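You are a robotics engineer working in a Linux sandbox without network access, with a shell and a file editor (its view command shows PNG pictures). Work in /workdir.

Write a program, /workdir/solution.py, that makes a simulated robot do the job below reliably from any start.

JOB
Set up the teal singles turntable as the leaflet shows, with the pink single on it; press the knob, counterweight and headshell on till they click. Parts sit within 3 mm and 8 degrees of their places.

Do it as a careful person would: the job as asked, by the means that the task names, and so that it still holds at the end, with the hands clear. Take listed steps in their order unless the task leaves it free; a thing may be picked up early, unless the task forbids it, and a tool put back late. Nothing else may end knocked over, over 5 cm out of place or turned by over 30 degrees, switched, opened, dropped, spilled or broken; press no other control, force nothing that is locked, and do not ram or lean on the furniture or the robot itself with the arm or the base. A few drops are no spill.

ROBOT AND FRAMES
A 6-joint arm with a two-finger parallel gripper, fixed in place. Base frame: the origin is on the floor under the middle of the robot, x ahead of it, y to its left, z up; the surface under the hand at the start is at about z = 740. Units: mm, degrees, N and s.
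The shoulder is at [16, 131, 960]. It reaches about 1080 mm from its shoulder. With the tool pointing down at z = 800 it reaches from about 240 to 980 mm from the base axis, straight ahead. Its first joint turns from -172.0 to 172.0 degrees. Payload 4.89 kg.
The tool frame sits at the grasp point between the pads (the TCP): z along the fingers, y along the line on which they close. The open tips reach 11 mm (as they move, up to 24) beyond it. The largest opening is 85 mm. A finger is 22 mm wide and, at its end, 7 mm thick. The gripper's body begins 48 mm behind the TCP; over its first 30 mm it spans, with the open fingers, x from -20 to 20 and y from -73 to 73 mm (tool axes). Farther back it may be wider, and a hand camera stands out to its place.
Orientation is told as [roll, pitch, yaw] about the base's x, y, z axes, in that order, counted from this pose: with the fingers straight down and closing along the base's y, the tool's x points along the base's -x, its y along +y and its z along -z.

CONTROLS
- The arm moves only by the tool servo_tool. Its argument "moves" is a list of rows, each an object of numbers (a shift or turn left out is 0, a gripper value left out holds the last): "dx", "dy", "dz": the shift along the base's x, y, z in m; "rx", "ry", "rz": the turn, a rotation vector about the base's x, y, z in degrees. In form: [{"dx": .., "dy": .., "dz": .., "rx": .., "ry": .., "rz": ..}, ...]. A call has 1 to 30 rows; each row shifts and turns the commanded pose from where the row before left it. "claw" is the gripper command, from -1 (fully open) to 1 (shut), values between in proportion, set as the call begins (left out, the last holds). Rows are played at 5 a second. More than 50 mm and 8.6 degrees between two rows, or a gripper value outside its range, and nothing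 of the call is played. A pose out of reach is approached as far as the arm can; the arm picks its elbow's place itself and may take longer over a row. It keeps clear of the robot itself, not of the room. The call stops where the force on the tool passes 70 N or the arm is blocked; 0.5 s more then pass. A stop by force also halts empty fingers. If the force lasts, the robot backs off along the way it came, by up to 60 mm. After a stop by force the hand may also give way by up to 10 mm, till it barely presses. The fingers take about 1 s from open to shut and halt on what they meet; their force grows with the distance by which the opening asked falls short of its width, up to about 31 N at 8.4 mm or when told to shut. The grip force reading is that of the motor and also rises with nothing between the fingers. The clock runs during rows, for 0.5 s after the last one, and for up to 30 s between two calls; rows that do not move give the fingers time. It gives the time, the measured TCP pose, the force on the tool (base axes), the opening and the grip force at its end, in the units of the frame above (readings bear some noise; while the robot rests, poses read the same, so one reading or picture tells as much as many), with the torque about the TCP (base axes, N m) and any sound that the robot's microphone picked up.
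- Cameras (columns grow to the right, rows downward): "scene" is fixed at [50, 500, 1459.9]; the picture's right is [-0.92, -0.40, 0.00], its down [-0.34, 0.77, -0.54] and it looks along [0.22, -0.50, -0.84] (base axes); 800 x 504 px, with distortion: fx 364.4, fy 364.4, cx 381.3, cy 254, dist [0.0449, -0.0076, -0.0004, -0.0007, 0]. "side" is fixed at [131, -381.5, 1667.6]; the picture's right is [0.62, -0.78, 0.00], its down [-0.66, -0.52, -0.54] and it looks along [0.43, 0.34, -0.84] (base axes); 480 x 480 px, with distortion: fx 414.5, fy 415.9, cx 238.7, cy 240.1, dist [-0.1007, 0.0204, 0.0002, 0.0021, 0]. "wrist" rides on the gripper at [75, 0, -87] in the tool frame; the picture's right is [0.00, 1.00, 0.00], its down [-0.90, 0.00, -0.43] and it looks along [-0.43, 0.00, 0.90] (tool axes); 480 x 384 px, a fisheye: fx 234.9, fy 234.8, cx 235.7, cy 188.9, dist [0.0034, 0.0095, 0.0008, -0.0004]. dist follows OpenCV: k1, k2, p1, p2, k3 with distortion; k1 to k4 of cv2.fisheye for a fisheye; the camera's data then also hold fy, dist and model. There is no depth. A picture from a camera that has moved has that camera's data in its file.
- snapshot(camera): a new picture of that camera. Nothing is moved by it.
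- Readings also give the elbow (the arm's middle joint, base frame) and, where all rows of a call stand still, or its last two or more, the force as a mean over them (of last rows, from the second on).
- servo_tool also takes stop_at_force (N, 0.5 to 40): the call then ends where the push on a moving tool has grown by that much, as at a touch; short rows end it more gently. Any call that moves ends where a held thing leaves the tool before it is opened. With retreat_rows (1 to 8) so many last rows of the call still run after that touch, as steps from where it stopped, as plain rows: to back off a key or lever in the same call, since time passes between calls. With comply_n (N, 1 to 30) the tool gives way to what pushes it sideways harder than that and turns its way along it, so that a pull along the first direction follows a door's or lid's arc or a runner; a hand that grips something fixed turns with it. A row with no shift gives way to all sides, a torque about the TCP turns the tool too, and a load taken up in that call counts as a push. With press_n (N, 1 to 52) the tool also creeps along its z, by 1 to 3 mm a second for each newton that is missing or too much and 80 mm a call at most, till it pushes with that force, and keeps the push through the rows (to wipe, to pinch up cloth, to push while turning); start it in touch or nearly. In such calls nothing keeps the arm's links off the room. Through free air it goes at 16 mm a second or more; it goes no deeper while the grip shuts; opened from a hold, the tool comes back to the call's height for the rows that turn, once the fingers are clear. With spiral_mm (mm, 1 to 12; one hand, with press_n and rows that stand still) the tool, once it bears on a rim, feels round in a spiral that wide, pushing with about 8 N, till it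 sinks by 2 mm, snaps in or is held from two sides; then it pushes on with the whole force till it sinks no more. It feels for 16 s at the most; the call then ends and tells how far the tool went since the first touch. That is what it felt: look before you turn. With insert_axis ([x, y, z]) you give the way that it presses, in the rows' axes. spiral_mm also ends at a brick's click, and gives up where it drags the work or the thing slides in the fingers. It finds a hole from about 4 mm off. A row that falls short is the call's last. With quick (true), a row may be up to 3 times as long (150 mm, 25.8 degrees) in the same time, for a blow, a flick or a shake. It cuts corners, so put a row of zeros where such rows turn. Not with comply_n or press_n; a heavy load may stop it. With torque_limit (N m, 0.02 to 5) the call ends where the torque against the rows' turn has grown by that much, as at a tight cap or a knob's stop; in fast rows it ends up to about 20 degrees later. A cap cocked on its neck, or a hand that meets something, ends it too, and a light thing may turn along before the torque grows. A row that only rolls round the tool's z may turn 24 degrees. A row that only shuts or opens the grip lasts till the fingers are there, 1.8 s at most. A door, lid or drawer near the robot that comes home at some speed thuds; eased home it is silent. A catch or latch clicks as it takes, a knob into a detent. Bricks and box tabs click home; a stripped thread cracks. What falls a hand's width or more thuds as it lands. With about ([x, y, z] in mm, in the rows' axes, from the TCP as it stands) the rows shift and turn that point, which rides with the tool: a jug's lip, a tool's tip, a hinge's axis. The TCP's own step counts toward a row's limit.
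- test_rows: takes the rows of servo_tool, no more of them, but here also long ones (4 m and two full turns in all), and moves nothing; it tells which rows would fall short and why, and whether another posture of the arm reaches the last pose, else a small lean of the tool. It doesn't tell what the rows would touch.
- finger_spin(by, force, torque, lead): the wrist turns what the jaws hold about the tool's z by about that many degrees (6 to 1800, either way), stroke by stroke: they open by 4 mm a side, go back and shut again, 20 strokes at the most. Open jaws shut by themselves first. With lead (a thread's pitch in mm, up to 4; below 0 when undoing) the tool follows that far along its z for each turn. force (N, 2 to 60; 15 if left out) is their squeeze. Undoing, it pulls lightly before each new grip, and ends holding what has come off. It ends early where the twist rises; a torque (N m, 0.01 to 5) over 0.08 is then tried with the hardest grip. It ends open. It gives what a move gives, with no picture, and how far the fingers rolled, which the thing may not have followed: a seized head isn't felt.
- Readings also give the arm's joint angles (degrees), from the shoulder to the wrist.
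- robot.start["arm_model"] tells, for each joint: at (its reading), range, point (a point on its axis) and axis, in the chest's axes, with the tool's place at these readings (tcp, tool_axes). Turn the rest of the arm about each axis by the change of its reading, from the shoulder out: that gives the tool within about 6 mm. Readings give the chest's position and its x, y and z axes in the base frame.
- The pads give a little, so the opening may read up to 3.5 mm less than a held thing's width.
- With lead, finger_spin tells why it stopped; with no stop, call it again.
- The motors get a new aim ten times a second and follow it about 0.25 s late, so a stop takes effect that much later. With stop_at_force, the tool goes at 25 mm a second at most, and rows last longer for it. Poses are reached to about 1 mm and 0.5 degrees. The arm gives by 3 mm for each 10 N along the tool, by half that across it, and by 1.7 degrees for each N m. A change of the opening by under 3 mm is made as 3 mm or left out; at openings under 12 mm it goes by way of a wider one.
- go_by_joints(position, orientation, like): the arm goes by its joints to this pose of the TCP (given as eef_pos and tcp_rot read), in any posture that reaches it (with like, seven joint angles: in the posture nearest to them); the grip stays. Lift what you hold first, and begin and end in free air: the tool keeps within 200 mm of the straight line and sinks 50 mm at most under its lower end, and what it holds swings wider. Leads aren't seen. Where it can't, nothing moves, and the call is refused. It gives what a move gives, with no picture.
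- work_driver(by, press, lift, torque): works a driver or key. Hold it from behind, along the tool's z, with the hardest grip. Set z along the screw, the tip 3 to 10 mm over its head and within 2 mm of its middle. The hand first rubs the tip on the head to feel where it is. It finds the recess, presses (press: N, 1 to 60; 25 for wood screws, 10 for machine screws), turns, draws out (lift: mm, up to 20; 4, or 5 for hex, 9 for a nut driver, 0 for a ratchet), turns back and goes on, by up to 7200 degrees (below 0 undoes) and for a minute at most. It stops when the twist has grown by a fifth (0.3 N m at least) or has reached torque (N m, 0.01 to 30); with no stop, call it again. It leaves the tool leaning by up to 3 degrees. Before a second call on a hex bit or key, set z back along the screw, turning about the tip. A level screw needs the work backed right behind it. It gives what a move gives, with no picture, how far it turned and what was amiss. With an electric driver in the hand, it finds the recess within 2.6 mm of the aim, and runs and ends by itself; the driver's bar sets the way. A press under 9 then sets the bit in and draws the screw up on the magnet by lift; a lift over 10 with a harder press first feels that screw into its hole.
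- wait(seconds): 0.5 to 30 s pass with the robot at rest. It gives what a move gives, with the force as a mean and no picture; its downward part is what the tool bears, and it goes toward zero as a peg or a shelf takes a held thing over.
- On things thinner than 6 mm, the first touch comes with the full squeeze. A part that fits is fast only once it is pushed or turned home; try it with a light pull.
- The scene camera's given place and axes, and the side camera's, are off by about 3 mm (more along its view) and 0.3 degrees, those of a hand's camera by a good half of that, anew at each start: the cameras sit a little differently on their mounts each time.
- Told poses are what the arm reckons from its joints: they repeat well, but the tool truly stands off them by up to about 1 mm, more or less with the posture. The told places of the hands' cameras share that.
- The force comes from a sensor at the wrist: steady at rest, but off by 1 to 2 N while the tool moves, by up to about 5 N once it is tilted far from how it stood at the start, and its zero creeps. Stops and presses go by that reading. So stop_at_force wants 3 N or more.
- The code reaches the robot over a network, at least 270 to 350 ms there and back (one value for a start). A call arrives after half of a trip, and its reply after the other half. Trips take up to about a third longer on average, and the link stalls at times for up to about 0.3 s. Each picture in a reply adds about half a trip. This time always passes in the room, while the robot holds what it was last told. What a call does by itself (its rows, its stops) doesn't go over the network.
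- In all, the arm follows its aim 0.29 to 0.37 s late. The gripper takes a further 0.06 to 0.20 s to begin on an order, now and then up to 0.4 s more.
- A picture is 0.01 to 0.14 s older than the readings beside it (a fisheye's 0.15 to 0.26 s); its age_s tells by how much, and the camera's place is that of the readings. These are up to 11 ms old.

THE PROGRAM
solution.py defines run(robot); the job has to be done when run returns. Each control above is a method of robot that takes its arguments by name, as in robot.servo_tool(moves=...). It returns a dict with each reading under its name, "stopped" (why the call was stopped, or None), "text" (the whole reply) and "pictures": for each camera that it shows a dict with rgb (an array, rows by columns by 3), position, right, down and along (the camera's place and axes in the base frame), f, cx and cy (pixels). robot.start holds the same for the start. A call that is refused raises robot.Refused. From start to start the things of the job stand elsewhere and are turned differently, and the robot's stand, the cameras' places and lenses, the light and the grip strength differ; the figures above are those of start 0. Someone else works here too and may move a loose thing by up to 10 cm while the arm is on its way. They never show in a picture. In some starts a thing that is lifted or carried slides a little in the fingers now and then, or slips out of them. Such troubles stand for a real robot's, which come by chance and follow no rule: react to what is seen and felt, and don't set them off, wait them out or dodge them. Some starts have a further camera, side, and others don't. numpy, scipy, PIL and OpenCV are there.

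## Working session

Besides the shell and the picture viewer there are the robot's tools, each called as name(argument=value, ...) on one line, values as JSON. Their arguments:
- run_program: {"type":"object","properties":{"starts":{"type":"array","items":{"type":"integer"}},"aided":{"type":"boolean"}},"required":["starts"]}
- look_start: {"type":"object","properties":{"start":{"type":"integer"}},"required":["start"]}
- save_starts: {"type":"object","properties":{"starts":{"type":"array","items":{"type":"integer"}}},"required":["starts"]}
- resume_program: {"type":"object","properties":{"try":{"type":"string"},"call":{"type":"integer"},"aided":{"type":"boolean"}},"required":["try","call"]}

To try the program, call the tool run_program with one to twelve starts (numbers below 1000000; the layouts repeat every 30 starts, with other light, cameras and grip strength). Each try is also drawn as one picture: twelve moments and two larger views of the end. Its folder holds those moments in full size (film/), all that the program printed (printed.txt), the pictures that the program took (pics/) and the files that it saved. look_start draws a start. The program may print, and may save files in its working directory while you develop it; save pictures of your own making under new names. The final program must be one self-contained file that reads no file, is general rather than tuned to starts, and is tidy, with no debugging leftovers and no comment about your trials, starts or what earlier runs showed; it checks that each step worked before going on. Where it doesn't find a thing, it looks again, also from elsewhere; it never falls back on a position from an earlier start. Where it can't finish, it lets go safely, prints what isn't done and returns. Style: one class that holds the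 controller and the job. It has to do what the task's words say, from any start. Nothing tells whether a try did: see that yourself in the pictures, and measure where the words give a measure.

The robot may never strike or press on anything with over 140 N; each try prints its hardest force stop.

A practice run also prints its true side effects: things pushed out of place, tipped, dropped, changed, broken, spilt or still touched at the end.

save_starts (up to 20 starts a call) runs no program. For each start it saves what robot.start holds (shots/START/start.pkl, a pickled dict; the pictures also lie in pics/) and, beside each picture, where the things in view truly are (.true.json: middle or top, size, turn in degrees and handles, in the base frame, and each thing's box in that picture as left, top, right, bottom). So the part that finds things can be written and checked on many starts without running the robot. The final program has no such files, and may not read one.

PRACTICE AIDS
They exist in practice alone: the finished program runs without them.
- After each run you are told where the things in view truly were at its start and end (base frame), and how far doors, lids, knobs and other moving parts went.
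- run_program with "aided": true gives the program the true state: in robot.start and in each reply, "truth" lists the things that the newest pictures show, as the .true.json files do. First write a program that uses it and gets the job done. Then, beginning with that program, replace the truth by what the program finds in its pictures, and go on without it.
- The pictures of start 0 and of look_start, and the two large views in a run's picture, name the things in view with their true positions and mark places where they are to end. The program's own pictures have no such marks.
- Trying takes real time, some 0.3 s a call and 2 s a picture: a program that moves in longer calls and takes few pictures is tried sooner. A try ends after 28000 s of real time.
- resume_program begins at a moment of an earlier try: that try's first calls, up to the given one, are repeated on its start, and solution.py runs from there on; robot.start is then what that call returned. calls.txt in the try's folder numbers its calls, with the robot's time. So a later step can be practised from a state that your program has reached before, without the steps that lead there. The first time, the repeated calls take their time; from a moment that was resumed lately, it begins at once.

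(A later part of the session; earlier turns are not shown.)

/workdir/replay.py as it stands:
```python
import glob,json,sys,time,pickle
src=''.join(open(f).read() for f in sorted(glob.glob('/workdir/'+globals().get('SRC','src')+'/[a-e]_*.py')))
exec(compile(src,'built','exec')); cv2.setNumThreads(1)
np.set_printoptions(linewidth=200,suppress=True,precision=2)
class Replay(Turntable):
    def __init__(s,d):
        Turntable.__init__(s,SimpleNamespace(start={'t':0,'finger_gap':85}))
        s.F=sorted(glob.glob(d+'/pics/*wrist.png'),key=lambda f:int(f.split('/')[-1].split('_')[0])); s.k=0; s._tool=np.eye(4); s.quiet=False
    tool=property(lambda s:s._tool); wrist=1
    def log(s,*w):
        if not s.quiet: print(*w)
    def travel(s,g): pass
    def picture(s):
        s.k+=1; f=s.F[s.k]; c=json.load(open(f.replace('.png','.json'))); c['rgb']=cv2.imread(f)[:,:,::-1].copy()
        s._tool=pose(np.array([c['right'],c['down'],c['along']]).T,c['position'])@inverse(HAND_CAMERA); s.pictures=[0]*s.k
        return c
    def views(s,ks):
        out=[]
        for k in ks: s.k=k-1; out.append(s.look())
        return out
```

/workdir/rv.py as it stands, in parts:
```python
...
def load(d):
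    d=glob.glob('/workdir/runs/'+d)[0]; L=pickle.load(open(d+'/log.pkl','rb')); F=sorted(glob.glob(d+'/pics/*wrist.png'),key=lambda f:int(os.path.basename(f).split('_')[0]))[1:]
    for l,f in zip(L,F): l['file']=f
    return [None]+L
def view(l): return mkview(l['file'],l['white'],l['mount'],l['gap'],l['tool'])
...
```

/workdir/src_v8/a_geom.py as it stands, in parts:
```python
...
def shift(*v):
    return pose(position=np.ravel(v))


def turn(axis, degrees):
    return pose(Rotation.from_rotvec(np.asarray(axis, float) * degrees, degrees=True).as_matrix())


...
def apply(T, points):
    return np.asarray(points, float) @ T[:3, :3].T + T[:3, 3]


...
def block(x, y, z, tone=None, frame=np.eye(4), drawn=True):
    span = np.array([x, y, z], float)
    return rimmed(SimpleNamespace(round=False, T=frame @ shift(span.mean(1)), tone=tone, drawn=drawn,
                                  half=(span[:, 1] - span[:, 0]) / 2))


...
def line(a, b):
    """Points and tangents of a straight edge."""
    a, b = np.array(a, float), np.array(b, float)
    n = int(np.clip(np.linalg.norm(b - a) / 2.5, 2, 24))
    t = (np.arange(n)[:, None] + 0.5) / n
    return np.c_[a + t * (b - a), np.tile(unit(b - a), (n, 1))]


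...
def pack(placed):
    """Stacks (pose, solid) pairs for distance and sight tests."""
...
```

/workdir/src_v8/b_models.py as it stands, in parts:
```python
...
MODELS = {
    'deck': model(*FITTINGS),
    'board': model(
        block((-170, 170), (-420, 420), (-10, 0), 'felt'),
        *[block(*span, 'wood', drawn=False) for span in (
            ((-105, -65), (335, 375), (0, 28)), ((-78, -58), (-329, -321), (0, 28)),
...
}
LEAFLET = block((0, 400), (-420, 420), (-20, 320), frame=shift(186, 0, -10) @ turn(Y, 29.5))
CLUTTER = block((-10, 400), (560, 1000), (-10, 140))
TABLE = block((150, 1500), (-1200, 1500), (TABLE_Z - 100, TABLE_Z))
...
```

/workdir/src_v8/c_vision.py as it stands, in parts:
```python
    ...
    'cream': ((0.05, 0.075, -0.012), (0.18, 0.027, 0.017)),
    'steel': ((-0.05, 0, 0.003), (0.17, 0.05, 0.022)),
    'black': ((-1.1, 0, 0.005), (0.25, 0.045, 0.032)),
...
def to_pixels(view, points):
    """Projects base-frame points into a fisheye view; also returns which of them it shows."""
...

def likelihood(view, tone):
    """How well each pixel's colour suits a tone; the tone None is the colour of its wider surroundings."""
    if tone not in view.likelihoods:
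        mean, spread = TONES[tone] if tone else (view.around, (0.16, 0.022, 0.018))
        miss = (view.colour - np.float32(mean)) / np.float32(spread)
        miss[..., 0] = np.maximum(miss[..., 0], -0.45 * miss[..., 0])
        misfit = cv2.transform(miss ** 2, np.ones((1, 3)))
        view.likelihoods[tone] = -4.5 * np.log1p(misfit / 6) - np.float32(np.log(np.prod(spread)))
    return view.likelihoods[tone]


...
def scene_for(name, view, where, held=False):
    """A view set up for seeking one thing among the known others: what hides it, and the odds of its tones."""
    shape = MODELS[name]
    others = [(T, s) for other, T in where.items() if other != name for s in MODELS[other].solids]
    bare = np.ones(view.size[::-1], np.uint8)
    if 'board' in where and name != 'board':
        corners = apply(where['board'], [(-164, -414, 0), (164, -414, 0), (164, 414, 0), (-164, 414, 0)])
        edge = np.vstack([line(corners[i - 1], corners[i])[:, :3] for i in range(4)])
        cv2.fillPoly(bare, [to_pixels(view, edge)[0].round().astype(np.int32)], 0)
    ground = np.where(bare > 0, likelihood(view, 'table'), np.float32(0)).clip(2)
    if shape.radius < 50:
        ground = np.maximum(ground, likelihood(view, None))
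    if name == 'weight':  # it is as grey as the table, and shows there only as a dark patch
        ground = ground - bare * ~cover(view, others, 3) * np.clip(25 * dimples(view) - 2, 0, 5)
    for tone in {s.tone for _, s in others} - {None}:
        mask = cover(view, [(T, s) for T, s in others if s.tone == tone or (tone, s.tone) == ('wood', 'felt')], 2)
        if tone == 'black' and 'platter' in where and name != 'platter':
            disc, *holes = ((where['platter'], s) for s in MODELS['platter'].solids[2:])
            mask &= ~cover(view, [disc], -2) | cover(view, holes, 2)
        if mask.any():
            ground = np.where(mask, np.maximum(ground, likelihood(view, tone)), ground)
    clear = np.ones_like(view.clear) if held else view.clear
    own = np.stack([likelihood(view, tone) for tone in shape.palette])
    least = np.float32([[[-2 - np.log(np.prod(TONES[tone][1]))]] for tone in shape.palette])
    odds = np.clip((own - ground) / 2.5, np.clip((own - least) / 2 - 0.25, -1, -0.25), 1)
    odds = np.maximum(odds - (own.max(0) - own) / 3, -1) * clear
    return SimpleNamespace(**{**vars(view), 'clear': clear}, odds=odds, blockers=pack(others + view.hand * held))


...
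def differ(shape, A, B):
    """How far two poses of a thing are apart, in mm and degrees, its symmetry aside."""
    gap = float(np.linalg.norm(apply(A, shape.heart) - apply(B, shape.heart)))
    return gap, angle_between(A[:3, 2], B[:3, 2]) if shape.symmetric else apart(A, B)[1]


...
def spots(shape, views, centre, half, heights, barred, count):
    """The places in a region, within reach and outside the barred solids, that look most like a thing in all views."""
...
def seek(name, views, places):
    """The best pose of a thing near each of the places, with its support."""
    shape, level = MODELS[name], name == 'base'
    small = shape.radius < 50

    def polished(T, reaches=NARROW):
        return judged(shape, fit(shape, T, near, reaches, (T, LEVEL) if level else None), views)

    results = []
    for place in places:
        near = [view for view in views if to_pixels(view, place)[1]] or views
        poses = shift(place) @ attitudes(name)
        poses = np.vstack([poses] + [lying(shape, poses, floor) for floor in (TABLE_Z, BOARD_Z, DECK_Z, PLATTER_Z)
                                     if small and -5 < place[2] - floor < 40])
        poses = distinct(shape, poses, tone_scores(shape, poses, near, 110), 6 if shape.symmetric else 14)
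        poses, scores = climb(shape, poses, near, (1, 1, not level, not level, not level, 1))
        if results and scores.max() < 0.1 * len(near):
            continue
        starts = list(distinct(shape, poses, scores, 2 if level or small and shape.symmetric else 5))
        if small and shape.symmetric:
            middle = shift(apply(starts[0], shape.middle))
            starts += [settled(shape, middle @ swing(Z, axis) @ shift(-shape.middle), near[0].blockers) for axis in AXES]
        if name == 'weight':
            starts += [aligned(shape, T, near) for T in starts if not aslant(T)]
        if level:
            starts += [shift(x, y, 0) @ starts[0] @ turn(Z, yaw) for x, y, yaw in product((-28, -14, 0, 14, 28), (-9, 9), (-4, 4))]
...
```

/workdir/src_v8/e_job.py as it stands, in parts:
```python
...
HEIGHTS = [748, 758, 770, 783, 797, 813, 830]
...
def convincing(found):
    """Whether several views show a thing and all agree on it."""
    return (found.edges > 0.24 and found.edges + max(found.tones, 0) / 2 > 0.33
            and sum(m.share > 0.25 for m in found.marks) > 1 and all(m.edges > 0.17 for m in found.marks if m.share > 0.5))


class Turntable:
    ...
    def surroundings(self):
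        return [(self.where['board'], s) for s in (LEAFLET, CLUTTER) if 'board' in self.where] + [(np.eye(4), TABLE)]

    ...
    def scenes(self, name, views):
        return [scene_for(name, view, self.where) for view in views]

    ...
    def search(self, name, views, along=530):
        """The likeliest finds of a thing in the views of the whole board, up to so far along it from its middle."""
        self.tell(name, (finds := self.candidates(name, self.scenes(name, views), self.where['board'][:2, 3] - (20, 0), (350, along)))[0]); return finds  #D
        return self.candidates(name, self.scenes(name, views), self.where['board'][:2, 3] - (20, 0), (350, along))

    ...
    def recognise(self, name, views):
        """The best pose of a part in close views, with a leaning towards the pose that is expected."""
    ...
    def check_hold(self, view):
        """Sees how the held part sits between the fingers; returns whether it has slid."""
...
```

View /workdir/v/s.png

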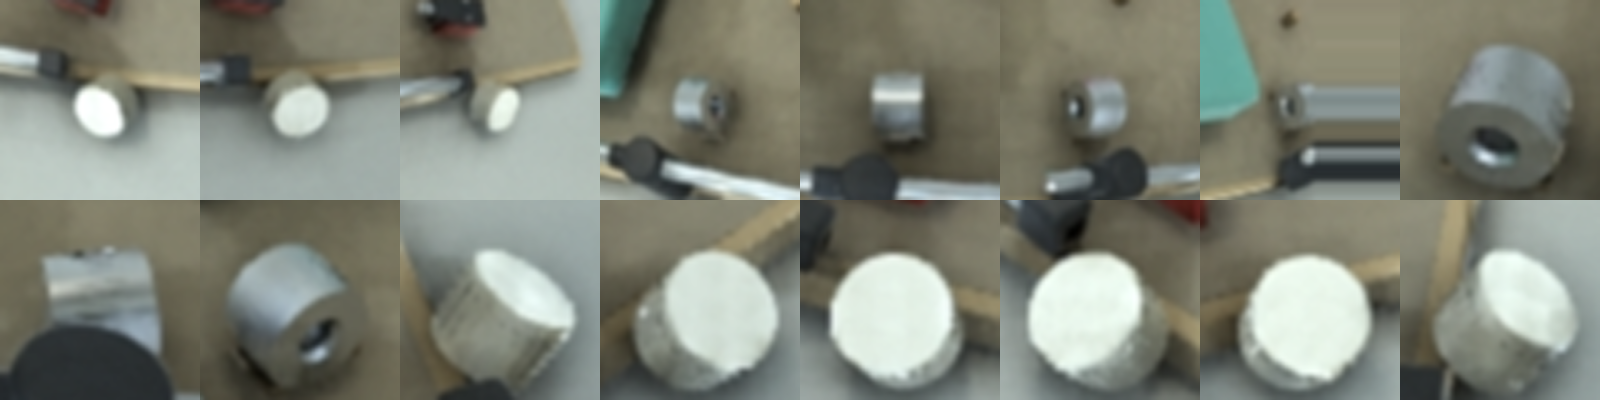

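```bash
cd /workdir; for f in runs/0[2-4][0-9]_*/log.txt; do l=$(grep -m1 "knob p[678] at" $f) && echo "$(echo $f | cut -d/ -f2) $l"; done | sed -E 's/ +/ /g' | python -c "
import sys,re
R=[]
for l in sys.stdin:
    m=re.search(r' s(-?[\d.]+) t(-?[\d.]+) e([\d.]+)',l); R.append((float(m[2]),l[:95].strip()))
R.sort(); print(len(R)); print('\n'.join(r[1] for r in R[:16])); print([r[0] for r in R[::10]])"; ls runs | wc -l; ls -d runs/03[3-6]* runs/04[234]* | wc -l
```

```text
87
020_start116 18 knob p6 at [ 577.4 -401.4 752.9] tilt 32 s1.8 t-0.18 e0.61 0.0/0.00 0.0/0.00 1.
033_start236 19 knob p6 at [ 577.1 -398.8 752.6] tilt 32 s1.5 t-0.13 e0.52 0.0/0.00 0.0/0.00 1.
034_start236 19 knob p6 at [ 577.5 -398.7 752. ] tilt 32 s1.7 t-0.10 e0.56 0.0/0.00 0.0/0.00 1.
021_start206 18 knob p6 at [ 631.2 -258.4 765.8] tilt 86 s0.7 t-0.00 e0.32 0.0/0.00 0.7/0.15 1.
021_start205 19 knob p6 at [ 682.3 -153.7 766.3] tilt 10 s0.8 t0.06 e0.33 1.0/0.35 1.0/0.42 1.0
034_start250 19 knob p6 at [ 582.6 -379.2 752.7] tilt 36 s1.9 t0.11 e0.54 0.0/0.00 0.0/0.00 1.0
020_start118 18 knob p6 at [ 740.4 -392.8 747.8] tilt 0 s1.4 t0.18 e0.46 1.0/0.60 1.0/0.45 0.8/
030_start235 18 knob p6 at [ 631.6 -266.1 752.7] tilt 38 s2.2 t0.25 e0.54 1.0/0.52 1.0/0.63 1.0
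042_start318 18 knob p6 at [ 743.5 -538.7 747.7] tilt 0 s1.8 t0.27 e0.48 0.0/0.00 0.0/0.00 0.9/
030_start227 17 knob p6 at [ 535.1 -381.7 753.1] tilt 32 s1.3 t0.29 e0.37 1.0/0.57 1.0/0.35 1.0
034_start252 20 knob p6 at [ 566.8 -331.6 756.9] tilt 0 s2.2 t0.31 e0.53 1.0/0.56 1.0/0.57 1.0/
021_start201 18 knob p6 at [ 581.7 -231.9 751.9] tilt 34 s2.4 t0.32 e0.57 1.0/0.56 1.0/0.65 1.0
031_start8 18 knob p6 at [ 626.1 -141.4 757.3] tilt 0 s2.5 t0.32 e0.52 1.0/0.54 1.0/0.56 1.0/0.
031_start12 18 knob p6 at [ 565.5 -334.7 757.6] tilt 0 s1.9 t0.33 e0.47 1.0/0.48 1.0/0.51 1.0/0
021_start208 18 knob p6 at [ 743.4 -394.9 746.6] tilt 0 s1.5 t0.36 e0.41 1.0/0.53 1.0/0.42 0.8/
031_start18 19 knob p6 at [ 746.1 -538. 747.9] tilt 0 s1.5 t0.38 e0.38 0.0/0.00 0.0/0.00 0.9/0.
[-0.18, 0.31, 0.47, 0.57, 0.62, 0.67, 0.74, 0.79, 0.85]
217
78
```

```bash
cd /workdir && python - <<'E'
p='src/c_vision.py'; s=open(p).read()
s=s.replace("""    'steel': ((-0.05""","""    'glare': ((0.32, 0.02, 0.008), (0.12, 0.027, 0.017)),
    'steel': ((-0.05""")
s=s.replace("""        view.likelihoods[tone] = -4.5 * np.log1p(misfit / 6) - np.float32(np.log(np.prod(spread)))
""","""        suits = -4.5 * np.log1p(misfit / 6) - np.float32(np.log(np.prod(spread)))
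        if tone == 'cream':  # strong light washes it out to white
            suits = np.where(view.colour[..., 0] > 0.2, np.maximum(suits, likelihood(view, 'glare')), suits)
        view.likelihoods[tone] = suits
""")
open(p,'w').write(s)
E
cat > t37.py <<'E'
import sys
SRC=sys.argv[1]
exec(open('replay.py').read())
runs=[d for pat in sys.argv[2:] for d in sorted(glob.glob('runs/'+pat))]
for d in runs:
    j=Replay(d); j.quiet=True
    if '471' in d: j.where,j.mount,j.white=pickle.load(open('/tmp/471.pkl','rb')); ks=(2,3,4,5,6)
    else:
        L=pickle.load(open(d+'/log.pkl','rb')); k=next(i for i,l in enumerate(L) if 'knob' in l['where'])
        j.where,j.mount,j.white=dict(L[k]['where']),L[k]['mount'],L[k]['white']; ks=range(k-4,k+1)
    old=apply(j.where['knob'],MODELS['knob'].middle); w=apply(j.where['weight'],MODELS['weight'].middle); del j.where['knob'],j.where['weight']
    t=time.time(); V=j.views(ks); F=j.search('knob',V)
    print(d[5:],old.round(),' | '.join(f"{apply(f.T,MODELS['knob'].middle).round()} s{f.score:.2f} t{f.tones:.2f} e{f.edges:.2f}" for f in F[:3]),'SAME' if np.linalg.norm(apply(F[0].T,MODELS['knob'].middle)-old)<5 else 'DIFF',f'{time.time()-t:.0f}s',flush=True)
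E
(python t37.py src_v8 044_start471 034_start236 021_start20[56] 034_start250 020_start11[68] > /tmp/a.txt 2>&1 &) ; python t37.py src 044_start471 034_start236 021_start20[56] 034_start250 020_start11[68]; sleep 3; echo old; cat /tmp/a.txt
```

```text
044_start471 [ 631. -105.  766.] [ 579. -229.  752.] s2.36 t0.26 e0.57 | [957. 249. 766.] s0.20 t0.25 e0.19 | [969. 130. 755.] s1.01 t0.39 e0.35 DIFF 10s
034_start236 [ 577. -399.  752.] [ 577. -399.  752.] s1.94 t0.04 e0.56 | [ 630. -254.  764.] s1.16 t0.26 e0.32 SAME 5s
021_start205 [ 682. -154.  766.] [ 633. -265.  753.] s2.29 t0.31 e0.54 | [ 682. -154.  766.] s0.75 t0.07 e0.33 | [997. 104. 749.] s0.64 t-0.43 e0.41 DIFF 9s
021_start206 [ 631. -258.  766.] [ 631. -258.  766.] s0.71 t-0.00 e0.32 SAME 4s
034_start250 [ 583. -379.  753.] [ 583. -379.  753.] s2.07 t0.19 e0.54 | [ 632. -205.  765.] s0.69 t0.12 e0.31 SAME 5s
020_start116 [ 577. -401.  753.] [ 577. -401.  753.] s2.96 t0.50 e0.61 | [ 631. -257.  766.] s1.55 t0.36 e0.34 | [ 977. -147.  766.] s0.56 t0.33 e0.23 SAME 7s
020_start118 [ 740. -393.  748.] [ 740. -393.  748.] s1.45 t0.18 e0.46 SAME 3s
old
044_start471 [ 631. -105.  766.] [ 629. -105.  766.] s0.58 t-0.15 e0.37 SAME 5s
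034_start236 [ 577. -399.  752.] [ 577. -399.  752.] s1.70 t-0.10 e0.56 | [ 630. -254.  764.] s1.13 t0.25 e0.32 SAME 5s
021_start205 [ 682. -154.  766.] [ 633. -265.  753.] s2.28 t0.31 e0.54 | [ 682. -154.  766.] s0.76 t0.06 e0.33 DIFF 5s
021_start206 [ 631. -258.  766.] [ 631. -258.  766.] s0.71 t-0.00 e0.32 SAME 5s
034_start250 [ 583. -379.  753.] [ 583. -379.  753.] s1.93 t0.11 e0.54 | [ 632. -205.  765.] s0.62 t0.09 e0.30 SAME 6s
020_start116 [ 577. -401.  753.] [ 577. -401.  753.] s1.82 t-0.18 e0.61 | [ 631. -258.  766.] s1.44 t0.30 e0.34 SAME 5s
020_start118 [ 740. -393.  748.] [ 740. -393.  748.] s1.45 t0.18 e0.46 SAME 4s
```

```bash
cd /workdir && cat > t38.py <<'E'
exec(open('replay.py').read())
ims=[]
for d in ('runs/021_start206','runs/034_start236'):
    j=Replay(d); L=pickle.load(open(d+'/log.pkl','rb')); k=next(i for i,l in enumerate(L) if 'knob' in l['where'])
    j.where,j.mount,j.white=dict(L[k]['where']),L[k]['mount'],L[k]['white']; ks=range(k-4,k+1); del j.where['knob'],j.where['weight']
    V=j.views(ks); P=np.array([579,-399,753.]); S=j.scenes('knob',V)
    print('spots',spots(MODELS['knob'],S,j.where['board'][:2,3]-(20,0),(350,530),HEIGHTS,pack(j.surroundings()),6))
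    print('wspots',spots(MODELS['weight'],j.scenes('weight',V),j.where['board'][:2,3]-(20,0),(350,530),HEIGHTS,pack(j.surroundings()),6))
    f=seek('knob',S,[P])[0]; print(f.score,f.tones,f.edges)
    for k,v,s in zip(ks,V,S):
        uv,sh=to_pixels(v,P+(0,0,5))
        if sh:
            im=cv2.imread(j.F[k]); u,w=uv.round().astype(int)
            print('    ',k,im[w,u,::-1],v.colour[w,u],v.around[w,u])
            for I in (im,cv2.cvtColor(((s.odds[0]+1)*127).astype(np.uint8),cv2.COLOR_GRAY2BGR)):
                ims.append(cv2.resize(cv2.getRectSubPix(I,(60,60),(float(u),float(w))),(200,200),interpolation=cv2.INTER_CUBIC)[::-1,::-1])
while len(ims)%6: ims.append(ims[0]*0)
cv2.imwrite('v/s.png',np.vstack([np.hstack(ims[i:i+6]) for i in range(0,len(ims),6)]))
E
python t38.py; grep -n "knob\|!!" runs/021_start206/log.txt | cut -c1-150 | head -20
```

```text
spots [array([ 633.03, -259.26,  783.  ]), array([ 582.03, -397.26,  748.  ]), array([ 573.03, -436.26,  813.  ]), array([ 570.03, -307.26,  830.  ]), array([ 576.03, -358.26,  783.  ]), array([ 573.03, -331.26,  813.  ])]
wspots [array([ 630.03, -259.26,  770.  ]), array([ 576.03, -388.26,  748.  ]), array([ 570.03, -433.26,  797.  ]), array([717.03, 463.74, 830.  ]), array([ 762.03, -355.26,  830.  ]), array([ 801.03, -322.26,  830.  ])]
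1.0688755817097457 -0.33454191581610043 0.5192929285108397
     4 [255 253 233] [ 0.17  0.03 -0.01] [-0.04  0.    0.  ]
     5 [255 255 255] [ 0.12 -0.04  0.02] [-0.06 -0.    0.  ]
     6 [255 255 255] [ 0.15 -0.04  0.02] [-0.01  0.01  0.  ]
spots [array([ 628.85, -258.56,  770.  ]), array([ 580.85, -402.56,  748.  ]), array([ 574.85, -378.56,  770.  ]), array([ 568.85, -309.56,  830.  ]), array([ 571.85, -345.56,  797.  ]), array([ 610.85, -213.56,  830.  ])]
wspots [array([ 625.85, -255.56,  770.  ]), array([ 574.85, -384.56,  748.  ]), array([715.85, 470.44, 830.  ]), array([ 565.85, -441.56,  830.  ]), array([ 577.85, -414.56,  748.  ]), array([ 607.85, -213.56,  830.  ])]
1.9314116420138938 0.03929385372781825 0.5592850703388292
     4 [239 236 219] [ 0.24  0.06 -0.01] [0.04 0.   0.  ]
     5 [232 232 229] [0.2  0.01 0.01] [0.03 0.   0.  ]
     6 [255 254 247] [0.17 0.02 0.01] [-0.03  0.    0.  ]
11:18   knob p6 at [ 631.2 -258.4  765.8] tilt 86 s0.7 t-0.00 e0.32 0.0/0.00 0.7/0.15 1.0/0.28 1.0/0.52 1.0/0.32 
54:311   knob p37 at [ 581.3 -397.5  750.2] tilt 37 s0.7 t0.45 e0.30 1.0/0.39 1.0/0.28 0.0/0.00 
55:325   knob p40 at [ 579.4 -399.7  752.1] tilt 30 s1.1 t-0.44 e0.56 1.0/0.62 1.0/0.57 1.0/0.60 
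56:325 == knob [135.7 458.1 -44.8] False
57:325 plan knob 1.4 w22 tilt 20
58:332   refit knob p41 by [-0.  -0.2  0. ] [-0.  0. -0.] t-0.70 e0.42 sh1.00
60:358   hold knob p42 by [0.1 0.1 0. ] [0.  0.3 0. ] s0.58 t0.66 e0.30 sh1.00 
61:358   loose knob p42 by [-1.5  0.   7.6] [  0.  -16.8   0. ] s0.71 t0.70 e0.39 sh1.00 
69:387   refit knob p45 by [ 0.1 -0.1  0.1] [-0. -0. -0.] t0.37 e0.49 sh1.00
70:387   refit knob p45 by [ 0. -0.  0.] [-0. -0. -0.] t0.37 e0.49 sh1.00
```

View /workdir/v/s.png

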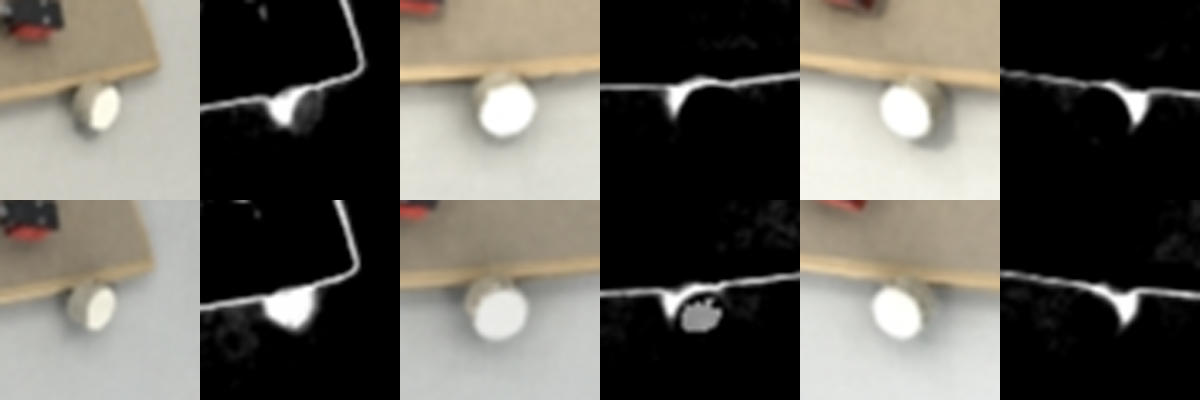

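```bash
cd /workdir && cp src_v8/c_vision.py src/c_vision.py && python - <<'E'
p='src/c_vision.py'; s=open(p).read()
a="""    for tone in {s.tone for _, s in others} - {None}:
"""
s=s.replace(a,"""    if name == 'knob':  # strong light washes it out to a white patch
        ground = ground - np.clip(80 * (view.colour[..., 0] - view.around[..., 0].clip(-0.06) - 0.1), 0, 7)
"""+a)
a="""        if results and scores.max() < 0.1 * len(near):
"""
assert a in s
s=s.replace(a,"""        if len(results) >= always and scores.max() < 0.1 * len(near):
""")
a="""    small = shape.radius < 50

    def polished"""
assert a in s
s=s.replace(a,"""    small = shape.radius < 50
    always = 2 if name == 'knob' else 1  # the likeliest place for the knob may be the counterweight's

    def polished""")
open(p,'w').write(s)
E
(python t37.py src '034_*' '042_*' > /tmp/a.txt 2>&1 &) ; python t37.py src 044_start471 '021_*' 020_start11[68] '030_*' | cut -c1-210; sleep 5; cut -c1-210 /tmp/a.txt
```

```text
044_start471 [ 631. -105.  766.] [ 579. -229.  752.] s2.90 t0.58 e0.57 | [885. 285. 823.] s0.49 t0.83 e0.10 | [970.  14. 753.] s2.17 t0.89 e0.36 DIFF 9s
021_start200 [ 697. -554.  748.] [ 697. -554.  748.] s2.32 t0.67 e0.44 | [ 951. -269.  830.] s0.29 t0.40 e0.16 | [1042.  -22.  820.] s0.41 t0.41 e0.21 SAME 9s
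021_start201 [ 582. -232.  752.] [ 582. -232.  752.] s3.01 t0.65 e0.57 | [940. 261. 782.] s0.76 t0.87 e0.12 | [965. 155. 761.] s1.47 t0.75 e0.34 SAME 9s
021_start202 [ 577. -247.  758.] [ 577. -247.  758.] s3.08 t0.77 e0.55 | [ 579. -205.  767.] s1.67 t0.41 e0.37 | [ 889. -205.  799.] s0.26 t0.35 e0.18 SAME 10s
021_start203 [ 520. -377.  748.] [ 520. -377.  748.] s3.04 t0.84 e0.53 | [ 517. -346.  819.] s-0.40 t-0.17 e0.17 SAME 4s
021_start204 [ 617. -279.  752.] [ 617. -279.  752.] s1.62 t0.60 e0.34 | [992.  91. 785.] s1.12 t0.79 e0.21 | [944. 110. 818.] s1.03 t0.66 e0.22 SAME 10s
021_start205 [ 682. -154.  766.] [ 633. -265.  753.] s2.73 t0.57 e0.54 | [991. 167. 753.] s0.80 t-0.20 e0.37 | [1012.  169.  785.] s0.74 t0.84 e0.10 DIFF 10s
021_start206 [ 631. -258.  766.] [ 578. -402.  752.] s1.90 t0.17 e0.52 | [930.  87. 760.] s0.23 t-0.63 e0.42 | [952.  92. 806.] s0.17 t0.75 e0.05 DIFF 7s
021_start207 [ 518. -271.  747.] [ 518. -271.  747.] s2.81 t0.83 e0.49 | [ 581. -157.  766.] s1.55 t0.40 e0.33 | [835.  96. 823.] s1.24 t0.81 e0.21 SAME 8s
021_start208 [ 743. -395.  747.] [ 743. -395.  747.] s1.48 t0.36 e0.41 | [1055.  118.  780.] s1.17 t0.82 e0.22 | [1003.  145.  802.] s1.05 t0.03 e0.36 SAME 9s
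021_start209 [ 519. -360.  751.] [ 519. -360.  751.] s2.01 t0.85 e0.35 | [ 572. -253.  768.] s0.57 t-0.00 e0.28 | [ 895. -297.  746.] s-1.28 t-0.58 e0.06 SAME 9s
021_start210 [ 512. -307.  747.] [ 512. -307.  747.] s2.81 t0.79 e0.50 | [ 895. -164.  779.] s-0.04 t-0.01 e0.19 | [922. -51. 779.] s1.17 t0.49 e0.30 SAME 10s
021_start211 [ 689. -282.  758.] [ 689. -282.  758.] s2.21 t0.60 e0.45 | [881. 157. 831.] s0.95 t0.82 e0.16 | [972. 205. 760.] s1.01 t0.93 e0.14 SAME 9s
020_start116 [ 577. -401.  753.] [ 577. -401.  753.] s3.29 t0.70 e0.60 | [ 631. -257.  765.] s1.66 t0.42 e0.35 | [ 977. -145.  763.] s1.20 t0.90 e0.17 SAME 9s
020_start118 [ 740. -393.  748.] [ 740. -393.  748.] s1.66 t0.33 e0.46 | [1003. -136.  830.] s0.40 t0.70 e0.20 | [1003. -138.  826.] s0.31 t0.75 e0.12 SAME 8s
030_start224 [ 674. -244.  747.] [ 674. -244.  747.] s2.93 t0.77 e0.53 | [ 667. -183.  828.] s0.04 t-0.02 e0.21 SAME 6s
030_start225 [ 674. -364.  747.] [ 674. -364.  747.] s2.48 t0.79 e0.44 | [1022. -136.  765.] s0.46 t-0.47 e0.37 | [1078.  213.  820.] s0.44 t0.75 e0.18 SAME 7s
030_start226 [ 550. -484.  748.] [ 550. -484.  748.] s2.27 t0.65 e0.50 | [902. 205. 795.] s0.32 t0.81 e0.05 | [ 921. -182.  765.] s1.42 t0.75 e0.26 SAME 9s
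030_start227 [ 535. -382.  753.] [ 535. -382.  753.] s1.28 t0.29 e0.37 | [877. 103. 829.] s0.47 t0.80 e0.19 | [856.  96. 819.] s0.41 t0.71 e0.18 SAME 8s
030_start228 [ 745. -538.  748.] [ 745. -538.  748.] s2.08 t0.67 e0.42 | [ 677. -306.  768.] s1.42 t0.57 e0.29 | [ 953. -274.  820.] s0.15 t0.60 e0.10 SAME 7s
030_start229 [ 630. -224.  752.] [ 630. -224.  752.] s2.23 t0.55 e0.46 | [ 681. -105.  766.] s0.76 t0.18 e0.30 | [ 932. -280.  778.] s0.17 t-0.75 e0.35 SAME 6s
030_start230 [ 701. -554.  747.] [ 701. -554.  747.] s2.66 t0.70 e0.49 | [ 934. -119.  828.] s0.98 t0.74 e0.18 | [1019. -254.  763.] s1.42 t0.77 e0.26 SAME 7s
030_start231 [ 584. -230.  752.] [ 584. -230.  752.] s2.90 t0.68 e0.54 | [944. 265. 785.] s0.83 t0.91 e0.11 | [973. 261. 759.] s1.27 t0.90 e0.19 SAME 8s
030_start232 [ 578. -246.  758.] [ 578. -246.  758.] s2.50 t0.40 e0.56 | [ 581. -204.  768.] s1.25 t0.48 e0.28 | [ 829. -388.  824.] s-0.21 t0.45 e0.00 SAME 8s
030_start233 [ 522. -378.  748.] [ 522. -378.  748.] s3.17 t0.87 e0.54 | [940. 163. 817.] s0.52 t0.71 e0.23 | [ 517. -401.  819.] s-0.28 t-0.15 e0.19 SAME 7s
030_start234 [ 614. -279.  753.] [ 614. -279.  754.] s1.69 t0.46 e0.38 | [1039.   88.  821.] s0.50 t0.77 e0.22 | [1010.   58.  831.] s0.68 t0.70 e0.31 SAME 9s
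030_start235 [ 632. -266.  753.] [ 632. -266.  753.] s2.80 t0.61 e0.54 | [977. 164. 762.] s1.23 t0.03 e0.36 | [935.  36. 819.] s0.68 t0.59 e0.17 SAME 9s
034_start236 [ 577. -399.  752.] [ 577. -399.  752.] s2.43 t0.33 e0.56 | [ 630. -254.  764.] s1.23 t0.29 e0.32 | [986.  17. 823.] s0.40 t0.72 e0.18 SAME 9s
034_start248 [ 623. -144.  758.] [ 623. -144.  758.] s3.06 t0.47 e0.55 | [ 929. -158.  805.] s0.59 t0.73 e0.28 | [909. 204. 831.] s0.67 t0.78 e0.14 SAME 9s
034_start249 [ 710. -497.  748.] [ 710. -497.  748.] s2.38 t0.72 e0.44 | [ 631. -257.  764.] s0.43 t0.08 e0.28 | [985. 138. 813.] s0.17 t0.71 e0.06 SAME 7s
034_start250 [ 583. -379.  753.] [ 583. -379.  753.] s2.67 t0.54 e0.54 | [887.   6. 830.] s1.12 t0.65 e0.24 | [983. -99. 766.] s1.12 t0.78 e0.20 SAME 10s
034_start251 [ 464. -281.  747.] [ 464. -281.  747.] s2.59 t0.64 e0.51 | [784.   3. 827.] s1.10 t0.89 e0.17 | [ 862. -233.  748.] s1.54 t0.45 e0.37 SAME 10s
034_start252 [ 567. -332.  757.] [ 567. -332.  757.] s2.20 t0.31 e0.53 | [ 533. -153.  767.] s0.54 t0.05 e0.30 | [874. 110. 820.] s0.38 t0.65 e0.18 SAME 9s
034_start253 [ 577. -449.  747.] [ 577. -449.  747.] s2.92 t0.81 e0.51 | [ 631. -304.  768.] s1.07 t0.32 e0.30 | [945.  40. 824.] s0.21 t0.61 e0.08 SAME 8s
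034_start254 [ 676. -241.  747.] [ 676. -241.  747.] s2.81 t0.86 e0.48 | [ 733. -203.  767.] s0.81 t0.28 e0.27 | [ 669. -199.  805.] s-0.25 t0.23 e0.11 SAME 9s
034_start255 [ 676. -365.  747.] [ 676. -365.  747.] s2.88 t0.85 e0.50 | [1003. -362.  822.] s0.17 t0.81 e0.02 | [1019. -370.  805.] s0.07 t0.74 e0.01 SAME 7s
034_start256 [ 550. -484.  747.] [ 550. -484.  747.] s2.09 t0.65 e0.47 | [921.  91. 761.] s1.15 t0.52 e0.29 | [918.  62. 776.] s0.94 t0.77 e0.17 SAME 9s
034_start257 [ 534. -382.  752.] [ 534. -382.  752.] s2.23 t0.79 e0.41 | [ 809. -124.  821.] s0.36 t0.59 e0.21 | [ 813. -126.  824.] s0.36 t0.41 e0.28 SAME 9s
034_start266 [ 578. -398.  753.] [ 578. -398.  753.] s2.62 t0.65 e0.50 | [ 631. -253.  767.] s1.36 t0.51 e0.30 | [ 958. -280.  799.] s0.28 t0.57 e0.16 SAME 9s
042_start288 [ 743. -539.  748.] [ 743. -539.  748.] s2.07 t0.64 e0.42 | [ 679. -306.  767.] s1.09 t0.39 e0.29 | [1021. -266.  761.] s1.14 t0.74 e0.22 SAME 9s
042_start311 [ 464. -283.  747.] [ 464. -283.  747.] s2.90 t0.81 e0.52 | [783. -97. 827.] s1.51 t0.78 e0.28 | [ 865. -226.  764.] s1.14 t0.73 e0.24 SAME 11s
042_start318 [ 744. -539.  748.] [ 744. -539.  748.] s2.10 t0.47 e0.48 | [ 744. -539.  748.] s2.10 t0.47 e0.48 | [ 679. -306.  769.] s1.02 t0.42 e0.26 SAME 7s
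042_start341 [ 469. -283.  746.] [ 469. -283.  746.] s3.20 t0.86 e0.53 | [ 534. -256.  767.] s0.38 t0.12 e0.24 | [796.  47. 817.] s0.28 t0.59 e0.10 SAME 9s
042_start348 [ 745. -536.  748.] [ 745. -536.  748.] s2.02 t0.60 e0.42 | [ 680. -302.  766.] s1.31 t0.33 e0.33 | [ 951. -268.  816.] s0.34 t0.47 e0.23 SAME 9s
042_start371 [ 466. -283.  747.] [ 466. -283.  747.] s2.95 t0.79 e0.53 | [809.  41. 813.] s0.79 t0.84 e0.15 | [871.  45. 750.] s1.73 t0.44 e0.38 SAME 10s
```

```bash
cd /workdir && python - <<'E'
p='src/c_vision.py'; s=open(p).read()
a=s[s.index("    bare = np.ones(view.size[::-1], np.uint8)\n"):s.index("    if shape.radius < 50:\n        ground")]
s=s.replace(a,"""    bare = np.ones(view.size[::-1], bool)
    if 'board' in where and name != 'board':
        bare = ~enclosed(view, apply(where['board'], [(-164, -414, 0), (164, -414, 0), (164, 414, 0), (-164, 414, 0)]))
    ground = np.where(bare, likelihood(view, 'table'), np.float32(0)).clip(2)
""")
a="""        ground = ground - np.clip(80 * (view.colour[..., 0] - view.around[..., 0].clip(-0.06) - 0.1), 0, 7)
"""
s=s.replace(a,"""        paper = enclosed(view, apply(where['board'] @ LEAFLET_FOOT, [(0, -420, 0), (0, 420, 0), (0, 420, 320), (0, -420, 320)]))
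        ground = ground - ~paper * np.clip(80 * (view.colour[..., 0] - view.around[..., 0].clip(-0.06) - 0.1), 0, 7)
""")
a="def likelihood(view, tone):"
s=s.replace(a,'''def enclosed(view, corners):
    """The pixels that a flat polygon covers."""
    edge = np.vstack([line(corners[i - 1], corners[i])[:, :3] for i in range(len(corners))])
    return cv2.fillPoly(np.zeros(view.size[::-1], np.uint8), [to_pixels(view, edge)[0].round().astype(np.int32)], 1) > 0


'''+a)
open(p,'w').write(s)
p='src/b_models.py'; s=open(p).read()
a="LEAFLET = block((0, 400), (-420, 420), (-20, 320), frame=shift(186, 0, -10) @ turn(Y, 29.5))\n"
assert a in s
s=s.replace(a,"LEAFLET_FOOT = shift(186, 0, -10) @ turn(Y, 29.5)\nLEAFLET = block((0, 400), (-420, 420), (-20, 320), frame=LEAFLET_FOOT)\n")
open(p,'w').write(s)
E
diff src_v8/c_vision.py src/c_vision.py
(python t37.py src '034_*' '042_*' '031_*' > /tmp/a.txt 2>&1 &) ; python t37.py src 044_start471 '021_*' 020_start11[68] '030_*' > /tmp/b.txt; sleep 15; cat /tmp/b.txt /tmp/a.txt | sed -E 's/ +/ /g' | cut -d'|' -f1,2 | cut -c1-130; grep -c SAME /tmp/a.txt /tmp/b.txt
```

```text
103a104,109
> def enclosed(view, corners):
>     """The pixels that a flat polygon covers."""
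>     edge = np.vstack([line(corners[i - 1], corners[i])[:, :3] for i in range(len(corners))])
>     return cv2.fillPoly(np.zeros(view.size[::-1], np.uint8), [to_pixels(view, edge)[0].round().astype(np.int32)], 1) > 0
> 
> 
127c133
<     bare = np.ones(view.size[::-1], np.uint8)
---
>     bare = np.ones(view.size[::-1], bool)
129,132c135,136
<         corners = apply(where['board'], [(-164, -414, 0), (164, -414, 0), (164, 414, 0), (-164, 414, 0)])
<         edge = np.vstack([line(corners[i - 1], corners[i])[:, :3] for i in range(4)])
<         cv2.fillPoly(bare, [to_pixels(view, edge)[0].round().astype(np.int32)], 0)
<     ground = np.where(bare > 0, likelihood(view, 'table'), np.float32(0)).clip(2)
---
>         bare = ~enclosed(view, apply(where['board'], [(-164, -414, 0), (164, -414, 0), (164, 414, 0), (-164, 414, 0)]))
>     ground = np.where(bare, likelihood(view, 'table'), np.float32(0)).clip(2)
136a141,143
>     if name == 'knob':  # strong light washes it out to a white patch
>         paper = enclosed(view, apply(where['board'] @ LEAFLET_FOOT, [(0, -420, 0), (0, 420, 0), (0, 420, 320), (0, -420, 320)]))
>         ground = ground - ~paper * np.clip(80 * (view.colour[..., 0] - view.around[..., 0].clip(-0.06) - 0.1), 0, 7)
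385a393
>     always = 2 if name == 'knob' else 1  # the likeliest place for the knob may be the counterweight's
398c406
<         if results and scores.max() < 0.1 * len(near):
---
>         if len(results) >= always and scores.max() < 0.1 * len(near):
044_start471 [ 631. -105. 766.] [ 579. -229. 752.] s2.90 t0.58 e0.57 | [ 569. -264. 819.] s0.09 t-0.14 e0.26 DIFF 5s
021_start200 [ 697. -554. 748.] [ 697. -554. 748.] s2.32 t0.67 e0.44 | [ 697. -554. 748.] s2.31 t0.67 e0.44 
021_start201 [ 582. -232. 752.] [ 582. -232. 752.] s3.01 t0.65 e0.57 | [ 810. -231. 798.] s1.08 t0.55 e0.34 
021_start202 [ 577. -247. 758.] [ 577. -247. 758.] s3.08 t0.77 e0.55 | [ 579. -205. 767.] s1.67 t0.41 e0.37 
021_start203 [ 520. -377. 748.] [ 520. -377. 748.] s3.04 t0.84 e0.53 | [ 517. -346. 819.] s-0.40 t-0.17 e0.17 SAME 5s
021_start204 [ 617. -279. 752.] [ 617. -279. 752.] s1.62 t0.60 e0.34 | [ 618. -324. 814.] s-1.18 t-0.47 e0.13 SAME 6s
021_start205 [ 682. -154. 766.] [ 633. -265. 753.] s2.73 t0.57 e0.54 | [ 682. -154. 766.] s0.89 t0.13 e0.33 DIFF 5s
021_start206 [ 631. -258. 766.] [ 578. -402. 752.] s1.90 t0.17 e0.52 | [ 578. -402. 752.] s1.90 t0.17 e0.52 
021_start207 [ 518. -271. 747.] [ 518. -271. 747.] s2.81 t0.83 e0.49 | [ 581. -157. 766.] s1.55 t0.40 e0.33 SAME 6s
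021_start208 [ 743. -395. 747.] [ 743. -395. 747.] s1.48 t0.36 e0.41 | [ 722. -164. 764.] s1.21 t0.05 e0.37 SAME 5s
021_start209 [ 519. -360. 751.] [ 519. -360. 751.] s2.01 t0.85 e0.35 | [ 572. -253. 768.] s0.57 t-0.00 e0.28 SAME 6s
021_start210 [ 512. -307. 747.] [ 512. -307. 747.] s2.81 t0.79 e0.50 | [ 580. -157. 766.] s0.79 t0.14 e0.31 SAME 5s
021_start211 [ 689. -282. 758.] [ 689. -282. 758.] s2.21 t0.60 e0.45 | [978. 452. 824.] s0.39 t0.69 e0.18 
020_start116 [ 577. -401. 753.] [ 577. -401. 753.] s3.29 t0.70 e0.60 | [ 631. -257. 765.] s1.66 t0.42 e0.35 
020_start118 [ 740. -393. 748.] [ 740. -393. 748.] s1.66 t0.33 e0.46 | [ 714. -399. 817.] s-0.70 t-0.41 e0.11 SAME 7s
030_start224 [ 674. -244. 747.] [ 674. -244. 747.] s2.93 t0.77 e0.53 | [ 667. -183. 828.] s0.04 t-0.02 e0.21 SAME 6s
030_start225 [ 674. -364. 747.] [ 674. -364. 747.] s2.48 t0.79 e0.44 | [ 671. -325. 818.] s0.32 t-0.14 e0.30 SAME 5s
030_start226 [ 550. -484. 748.] [ 550. -484. 748.] s2.27 t0.65 e0.50 | [ 580. -256. 764.] s0.63 t0.10 e0.29 SAME 7s
030_start227 [ 535. -382. 753.] [ 535. -382. 753.] s1.28 t0.29 e0.37 | [ 518. -392. 805.] s-0.46 t-0.25 e0.16 SAME 5s
030_start228 [ 745. -538. 748.] [ 745. -538. 748.] s2.08 t0.67 e0.42 | [ 677. -306. 768.] s1.42 t0.57 e0.29 
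030_start229 [ 630. -224. 752.] [ 630. -224. 752.] s2.23 t0.55 e0.46 | [ 681. -105. 766.] s0.76 t0.18 e0.30 
030_start230 [ 701. -554. 747.] [ 701. -554. 747.] s2.67 t0.70 e0.49 | [ 701. -554. 747.] s2.66 t0.70 e0.49 SAME 7s
030_start231 [ 584. -230. 752.] [ 584. -230. 752.] s2.90 t0.68 e0.54 | [ 634. -107. 766.] s0.35 t0.01 e0.27 SAME 6s
030_start232 [ 578. -246. 758.] [ 578. -246. 758.] s2.50 t0.40 e0.56 | [ 581. -204. 768.] s1.25 t0.48 e0.28 
030_start233 [ 522. -378. 748.] [ 522. -378. 748.] s3.17 t0.87 e0.54 | [ 582. -206. 766.] s0.55 t-0.07 e0.32 
030_start234 [ 614. -279. 753.] [ 614. -279. 753.] s1.71 t0.47 e0.38 | [ 614. -279. 754.] s1.69 t0.46 e0.38 
030_start235 [ 632. -266. 753.] [ 632. -266. 753.] s2.80 t0.61 e0.54 | [ 682. -156. 765.] s1.34 t0.29 e0.34 SAME 5s
034_start236 [ 577. -399. 752.] [ 577. -399. 752.] s2.43 t0.33 e0.56 | [ 630. -254. 764.] s1.23 t0.29 e0.32 SAME 6s
034_start248 [ 623. -144. 758.] [ 623. -144. 758.] s3.06 t0.47 e0.55 | [ 578. -110. 766.] s1.01 t-0.08 e0.38 
034_start249 [ 710. -497. 748.] [ 710. -497. 748.] s2.38 t0.72 e0.44 | [ 631. -257. 764.] s0.43 t0.08 e0.28 SAME 7s
034_start250 [ 583. -379. 753.] [ 583. -379. 753.] s2.67 t0.54 e0.54 | [ 631. -206. 766.] s0.80 t0.16 e0.31 SAME 6s
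034_start251 [ 464. -281. 747.] [ 464. -281. 747.] s2.59 t0.64 e0.51 | [ 529. -254. 766.] s0.85 t0.01 e0.37 
034_start252 [ 567. -332. 757.] [ 567. -332. 757.] s2.20 t0.31 e0.53 | [ 533. -153. 767.] s0.54 t0.05 e0.30 SAME 6s
034_start253 [ 577. -449. 747.] [ 577. -449. 747.] s2.92 t0.81 e0.51 | [ 631. -304. 768.] s1.07 t0.32 e0.30 
034_start254 [ 676. -241. 747.] [ 676. -241. 747.] s2.81 t0.86 e0.48 | [ 733. -203. 767.] s0.81 t0.28 e0.27 
034_start255 [ 676. -365. 747.] [ 676. -365. 747.] s2.88 t0.85 e0.50 | [ 732. -155. 763.] s0.01 t0.02 e0.25 
034_start256 [ 550. -484. 747.] [ 550. -484. 747.] s2.09 t0.65 e0.47 | [ 536. -442. 818.] s0.18 t-0.29 e0.29 SAME 5s
034_start257 [ 534. -382. 752.] [ 534. -382. 752.] s2.23 t0.79 e0.41 | [ 530. -157. 765.] s0.66 t-0.02 e0.32 
034_start266 [ 578. -398. 753.] [ 578. -398. 753.] s2.62 t0.65 e0.50 | [ 631. -253. 767.] s1.36 t0.51 e0.30 
042_start288 [ 743. -539. 748.] [ 743. -539. 748.] s2.07 t0.64 e0.42 | [ 679. -306. 767.] s1.09 t0.39 e0.29 SAME 7s
042_start311 [ 464. -283. 747.] [ 464. -283. 747.] s2.90 t0.81 e0.52 | [ 529. -255. 767.] s0.73 t0.02 e0.34 SAME 6s
042_start318 [ 744. -539. 748.] [ 744. -539. 748.] s2.10 t0.47 e0.48 | [ 744. -539. 748.] s2.10 t0.47 e0.48 
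042_start341 [ 469. -283. 746.] [ 469. -283. 746.] s3.20 t0.86 e0.53 | [ 534. -256. 767.] s0.38 t0.12 e0.24 
042_start348 [ 745. -536. 748.] [ 745. -536. 748.] s2.02 t0.60 e0.42 | [ 680. -302. 766.] s1.31 t0.33 e0.33 SAME 5s
042_start371 [ 466. -283. 747.] [ 466. -283. 747.] s2.95 t0.79 e0.53 | [ 533. -257. 766.] s1.08 t0.10 e0.35 
031_start0 [ 511. -306. 748.] [ 511. -306. 748.] s2.12 t0.63 e0.42 | [ 581. -157. 767.] s0.85 t0.07 e0.34 
031_start12 [ 565. -335. 758.] [ 565. -335. 758.] s1.96 t0.34 e0.47 | [ 565. -335. 758.] s1.95 t0.34 e0.47 
031_start15 [ 675. -363. 747.] [ 675. -363. 747.] s2.94 t0.80 e0.52 | [ 732. -155. 765.] s0.98 t0.19 e0.31 SAME 7s
031_start18 [ 746. -538. 748.] [ 746. -538. 748.] s1.62 t0.48 e0.38 | [ 682. -306. 769.] s1.01 t0.34 e0.28 SAME 6s
031_start2 [ 679. -187. 747.] [ 679. -187. 747.] s2.64 t0.64 e0.52 | [ 675. -140. 809.] s0.97 t-0.05 e0.36 SAME 5s
031_start203 [ 520. -377. 747.] [ 520. -377. 747.] s3.05 t0.83 e0.53 | [ 518. -341. 837.] s0.65 t-0.14 e0.36 SAME 5s
031_start210 [ 511. -307. 747.] [ 511. -307. 747.] s2.81 t0.75 e0.51 | [ 582. -158. 766.] s1.34 t0.14 e0.37 SAME 5s
031_start231 [ 584. -230. 752.] [ 584. -230. 752.] s2.75 t0.64 e0.53 | [ 632. -105. 766.] s0.58 t0.01 e0.32 SAME 8s
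/tmp/a.txt:26
/tmp/b.txt:24
```

```bash
cd /workdir && cat > t39.py <<'E'
import sys,re
SRC=sys.argv[1]
exec(open('replay.py').read())
out={}
for d in [d for pat in sys.argv[2:] for d in sorted(glob.glob('runs/'+pat))]:
    L=pickle.load(open(d+'/log.pkl','rb')); txt=open(d+'/log.txt').read()
    for kind,p in re.findall(r'\d+   (hold |)knob p(\d+) ',txt):
        p=int(p)
        if p<11: continue
        j=Replay(d); j.quiet=True; st=L[p-1]
        j.where,j.mount,j.white,j.fitted=dict(st['where']),st['mount'],st['white'],list(st['fitted']); j.state['finger_gap']=st['gap']
        try:
            if kind:
                j.held=SimpleNamespace(**st['hold']); v=j.views([p])[0]; j._tool=st['tool']; slid=j.check_hold(v); out[d,p]=(j.held.T,slid,0)
            else:
                f=j.recognise('knob',j.views([p-2,p-1,p])); out[d,p]=(f.T,convincing(f),f.score)
        except RuntimeError as e: out[d,p]=(np.eye(4),str(e),0)
pickle.dump(out,open(f'/tmp/{SRC}.pkl','wb'))
E
(python t39.py src_v8 '03[034]_*' '042_*' > /tmp/a.txt 2>&1 &) ; python t39.py src '03[034]_*' '042_*'; sleep 8; cat /tmp/a.txt; python - <<'E'
exec(open('/workdir/replay.py').read())
A,B=(pickle.load(open(f'/tmp/{s}.pkl','rb')) for s in('src_v8','src')); print(len(A),len(B))
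for k in A:
    g=differ(MODELS['knob'],A[k][0],B[k][0])
    if g[0]>0.3 or g[1]>1.5 or A[k][1]!=B[k][1]: print(k,np.round(g,1),A[k][1:],B[k][1:])
E
```

```text
031_start9 [ 709. -494.  748.] [ 709. -494.  748.] s2.08 t0.65 e0.41 | [ 709. -494.  748.] s2.07 t0.65 e0.40 | [ 631. -257.  765.] s1.05 t0.12 e0.34 SAME 12s
101 101
('runs/030_start232', 37) [245.6  56.4] (True, np.float64(0.8276455713024831)) (np.False_, np.float64(0.24468959284976577))
('runs/042_start348', 43) [ 90.9 156.4] (np.False_, np.float64(0.045107680902416715)) (np.False_, np.float64(0.10454789195818309))
```

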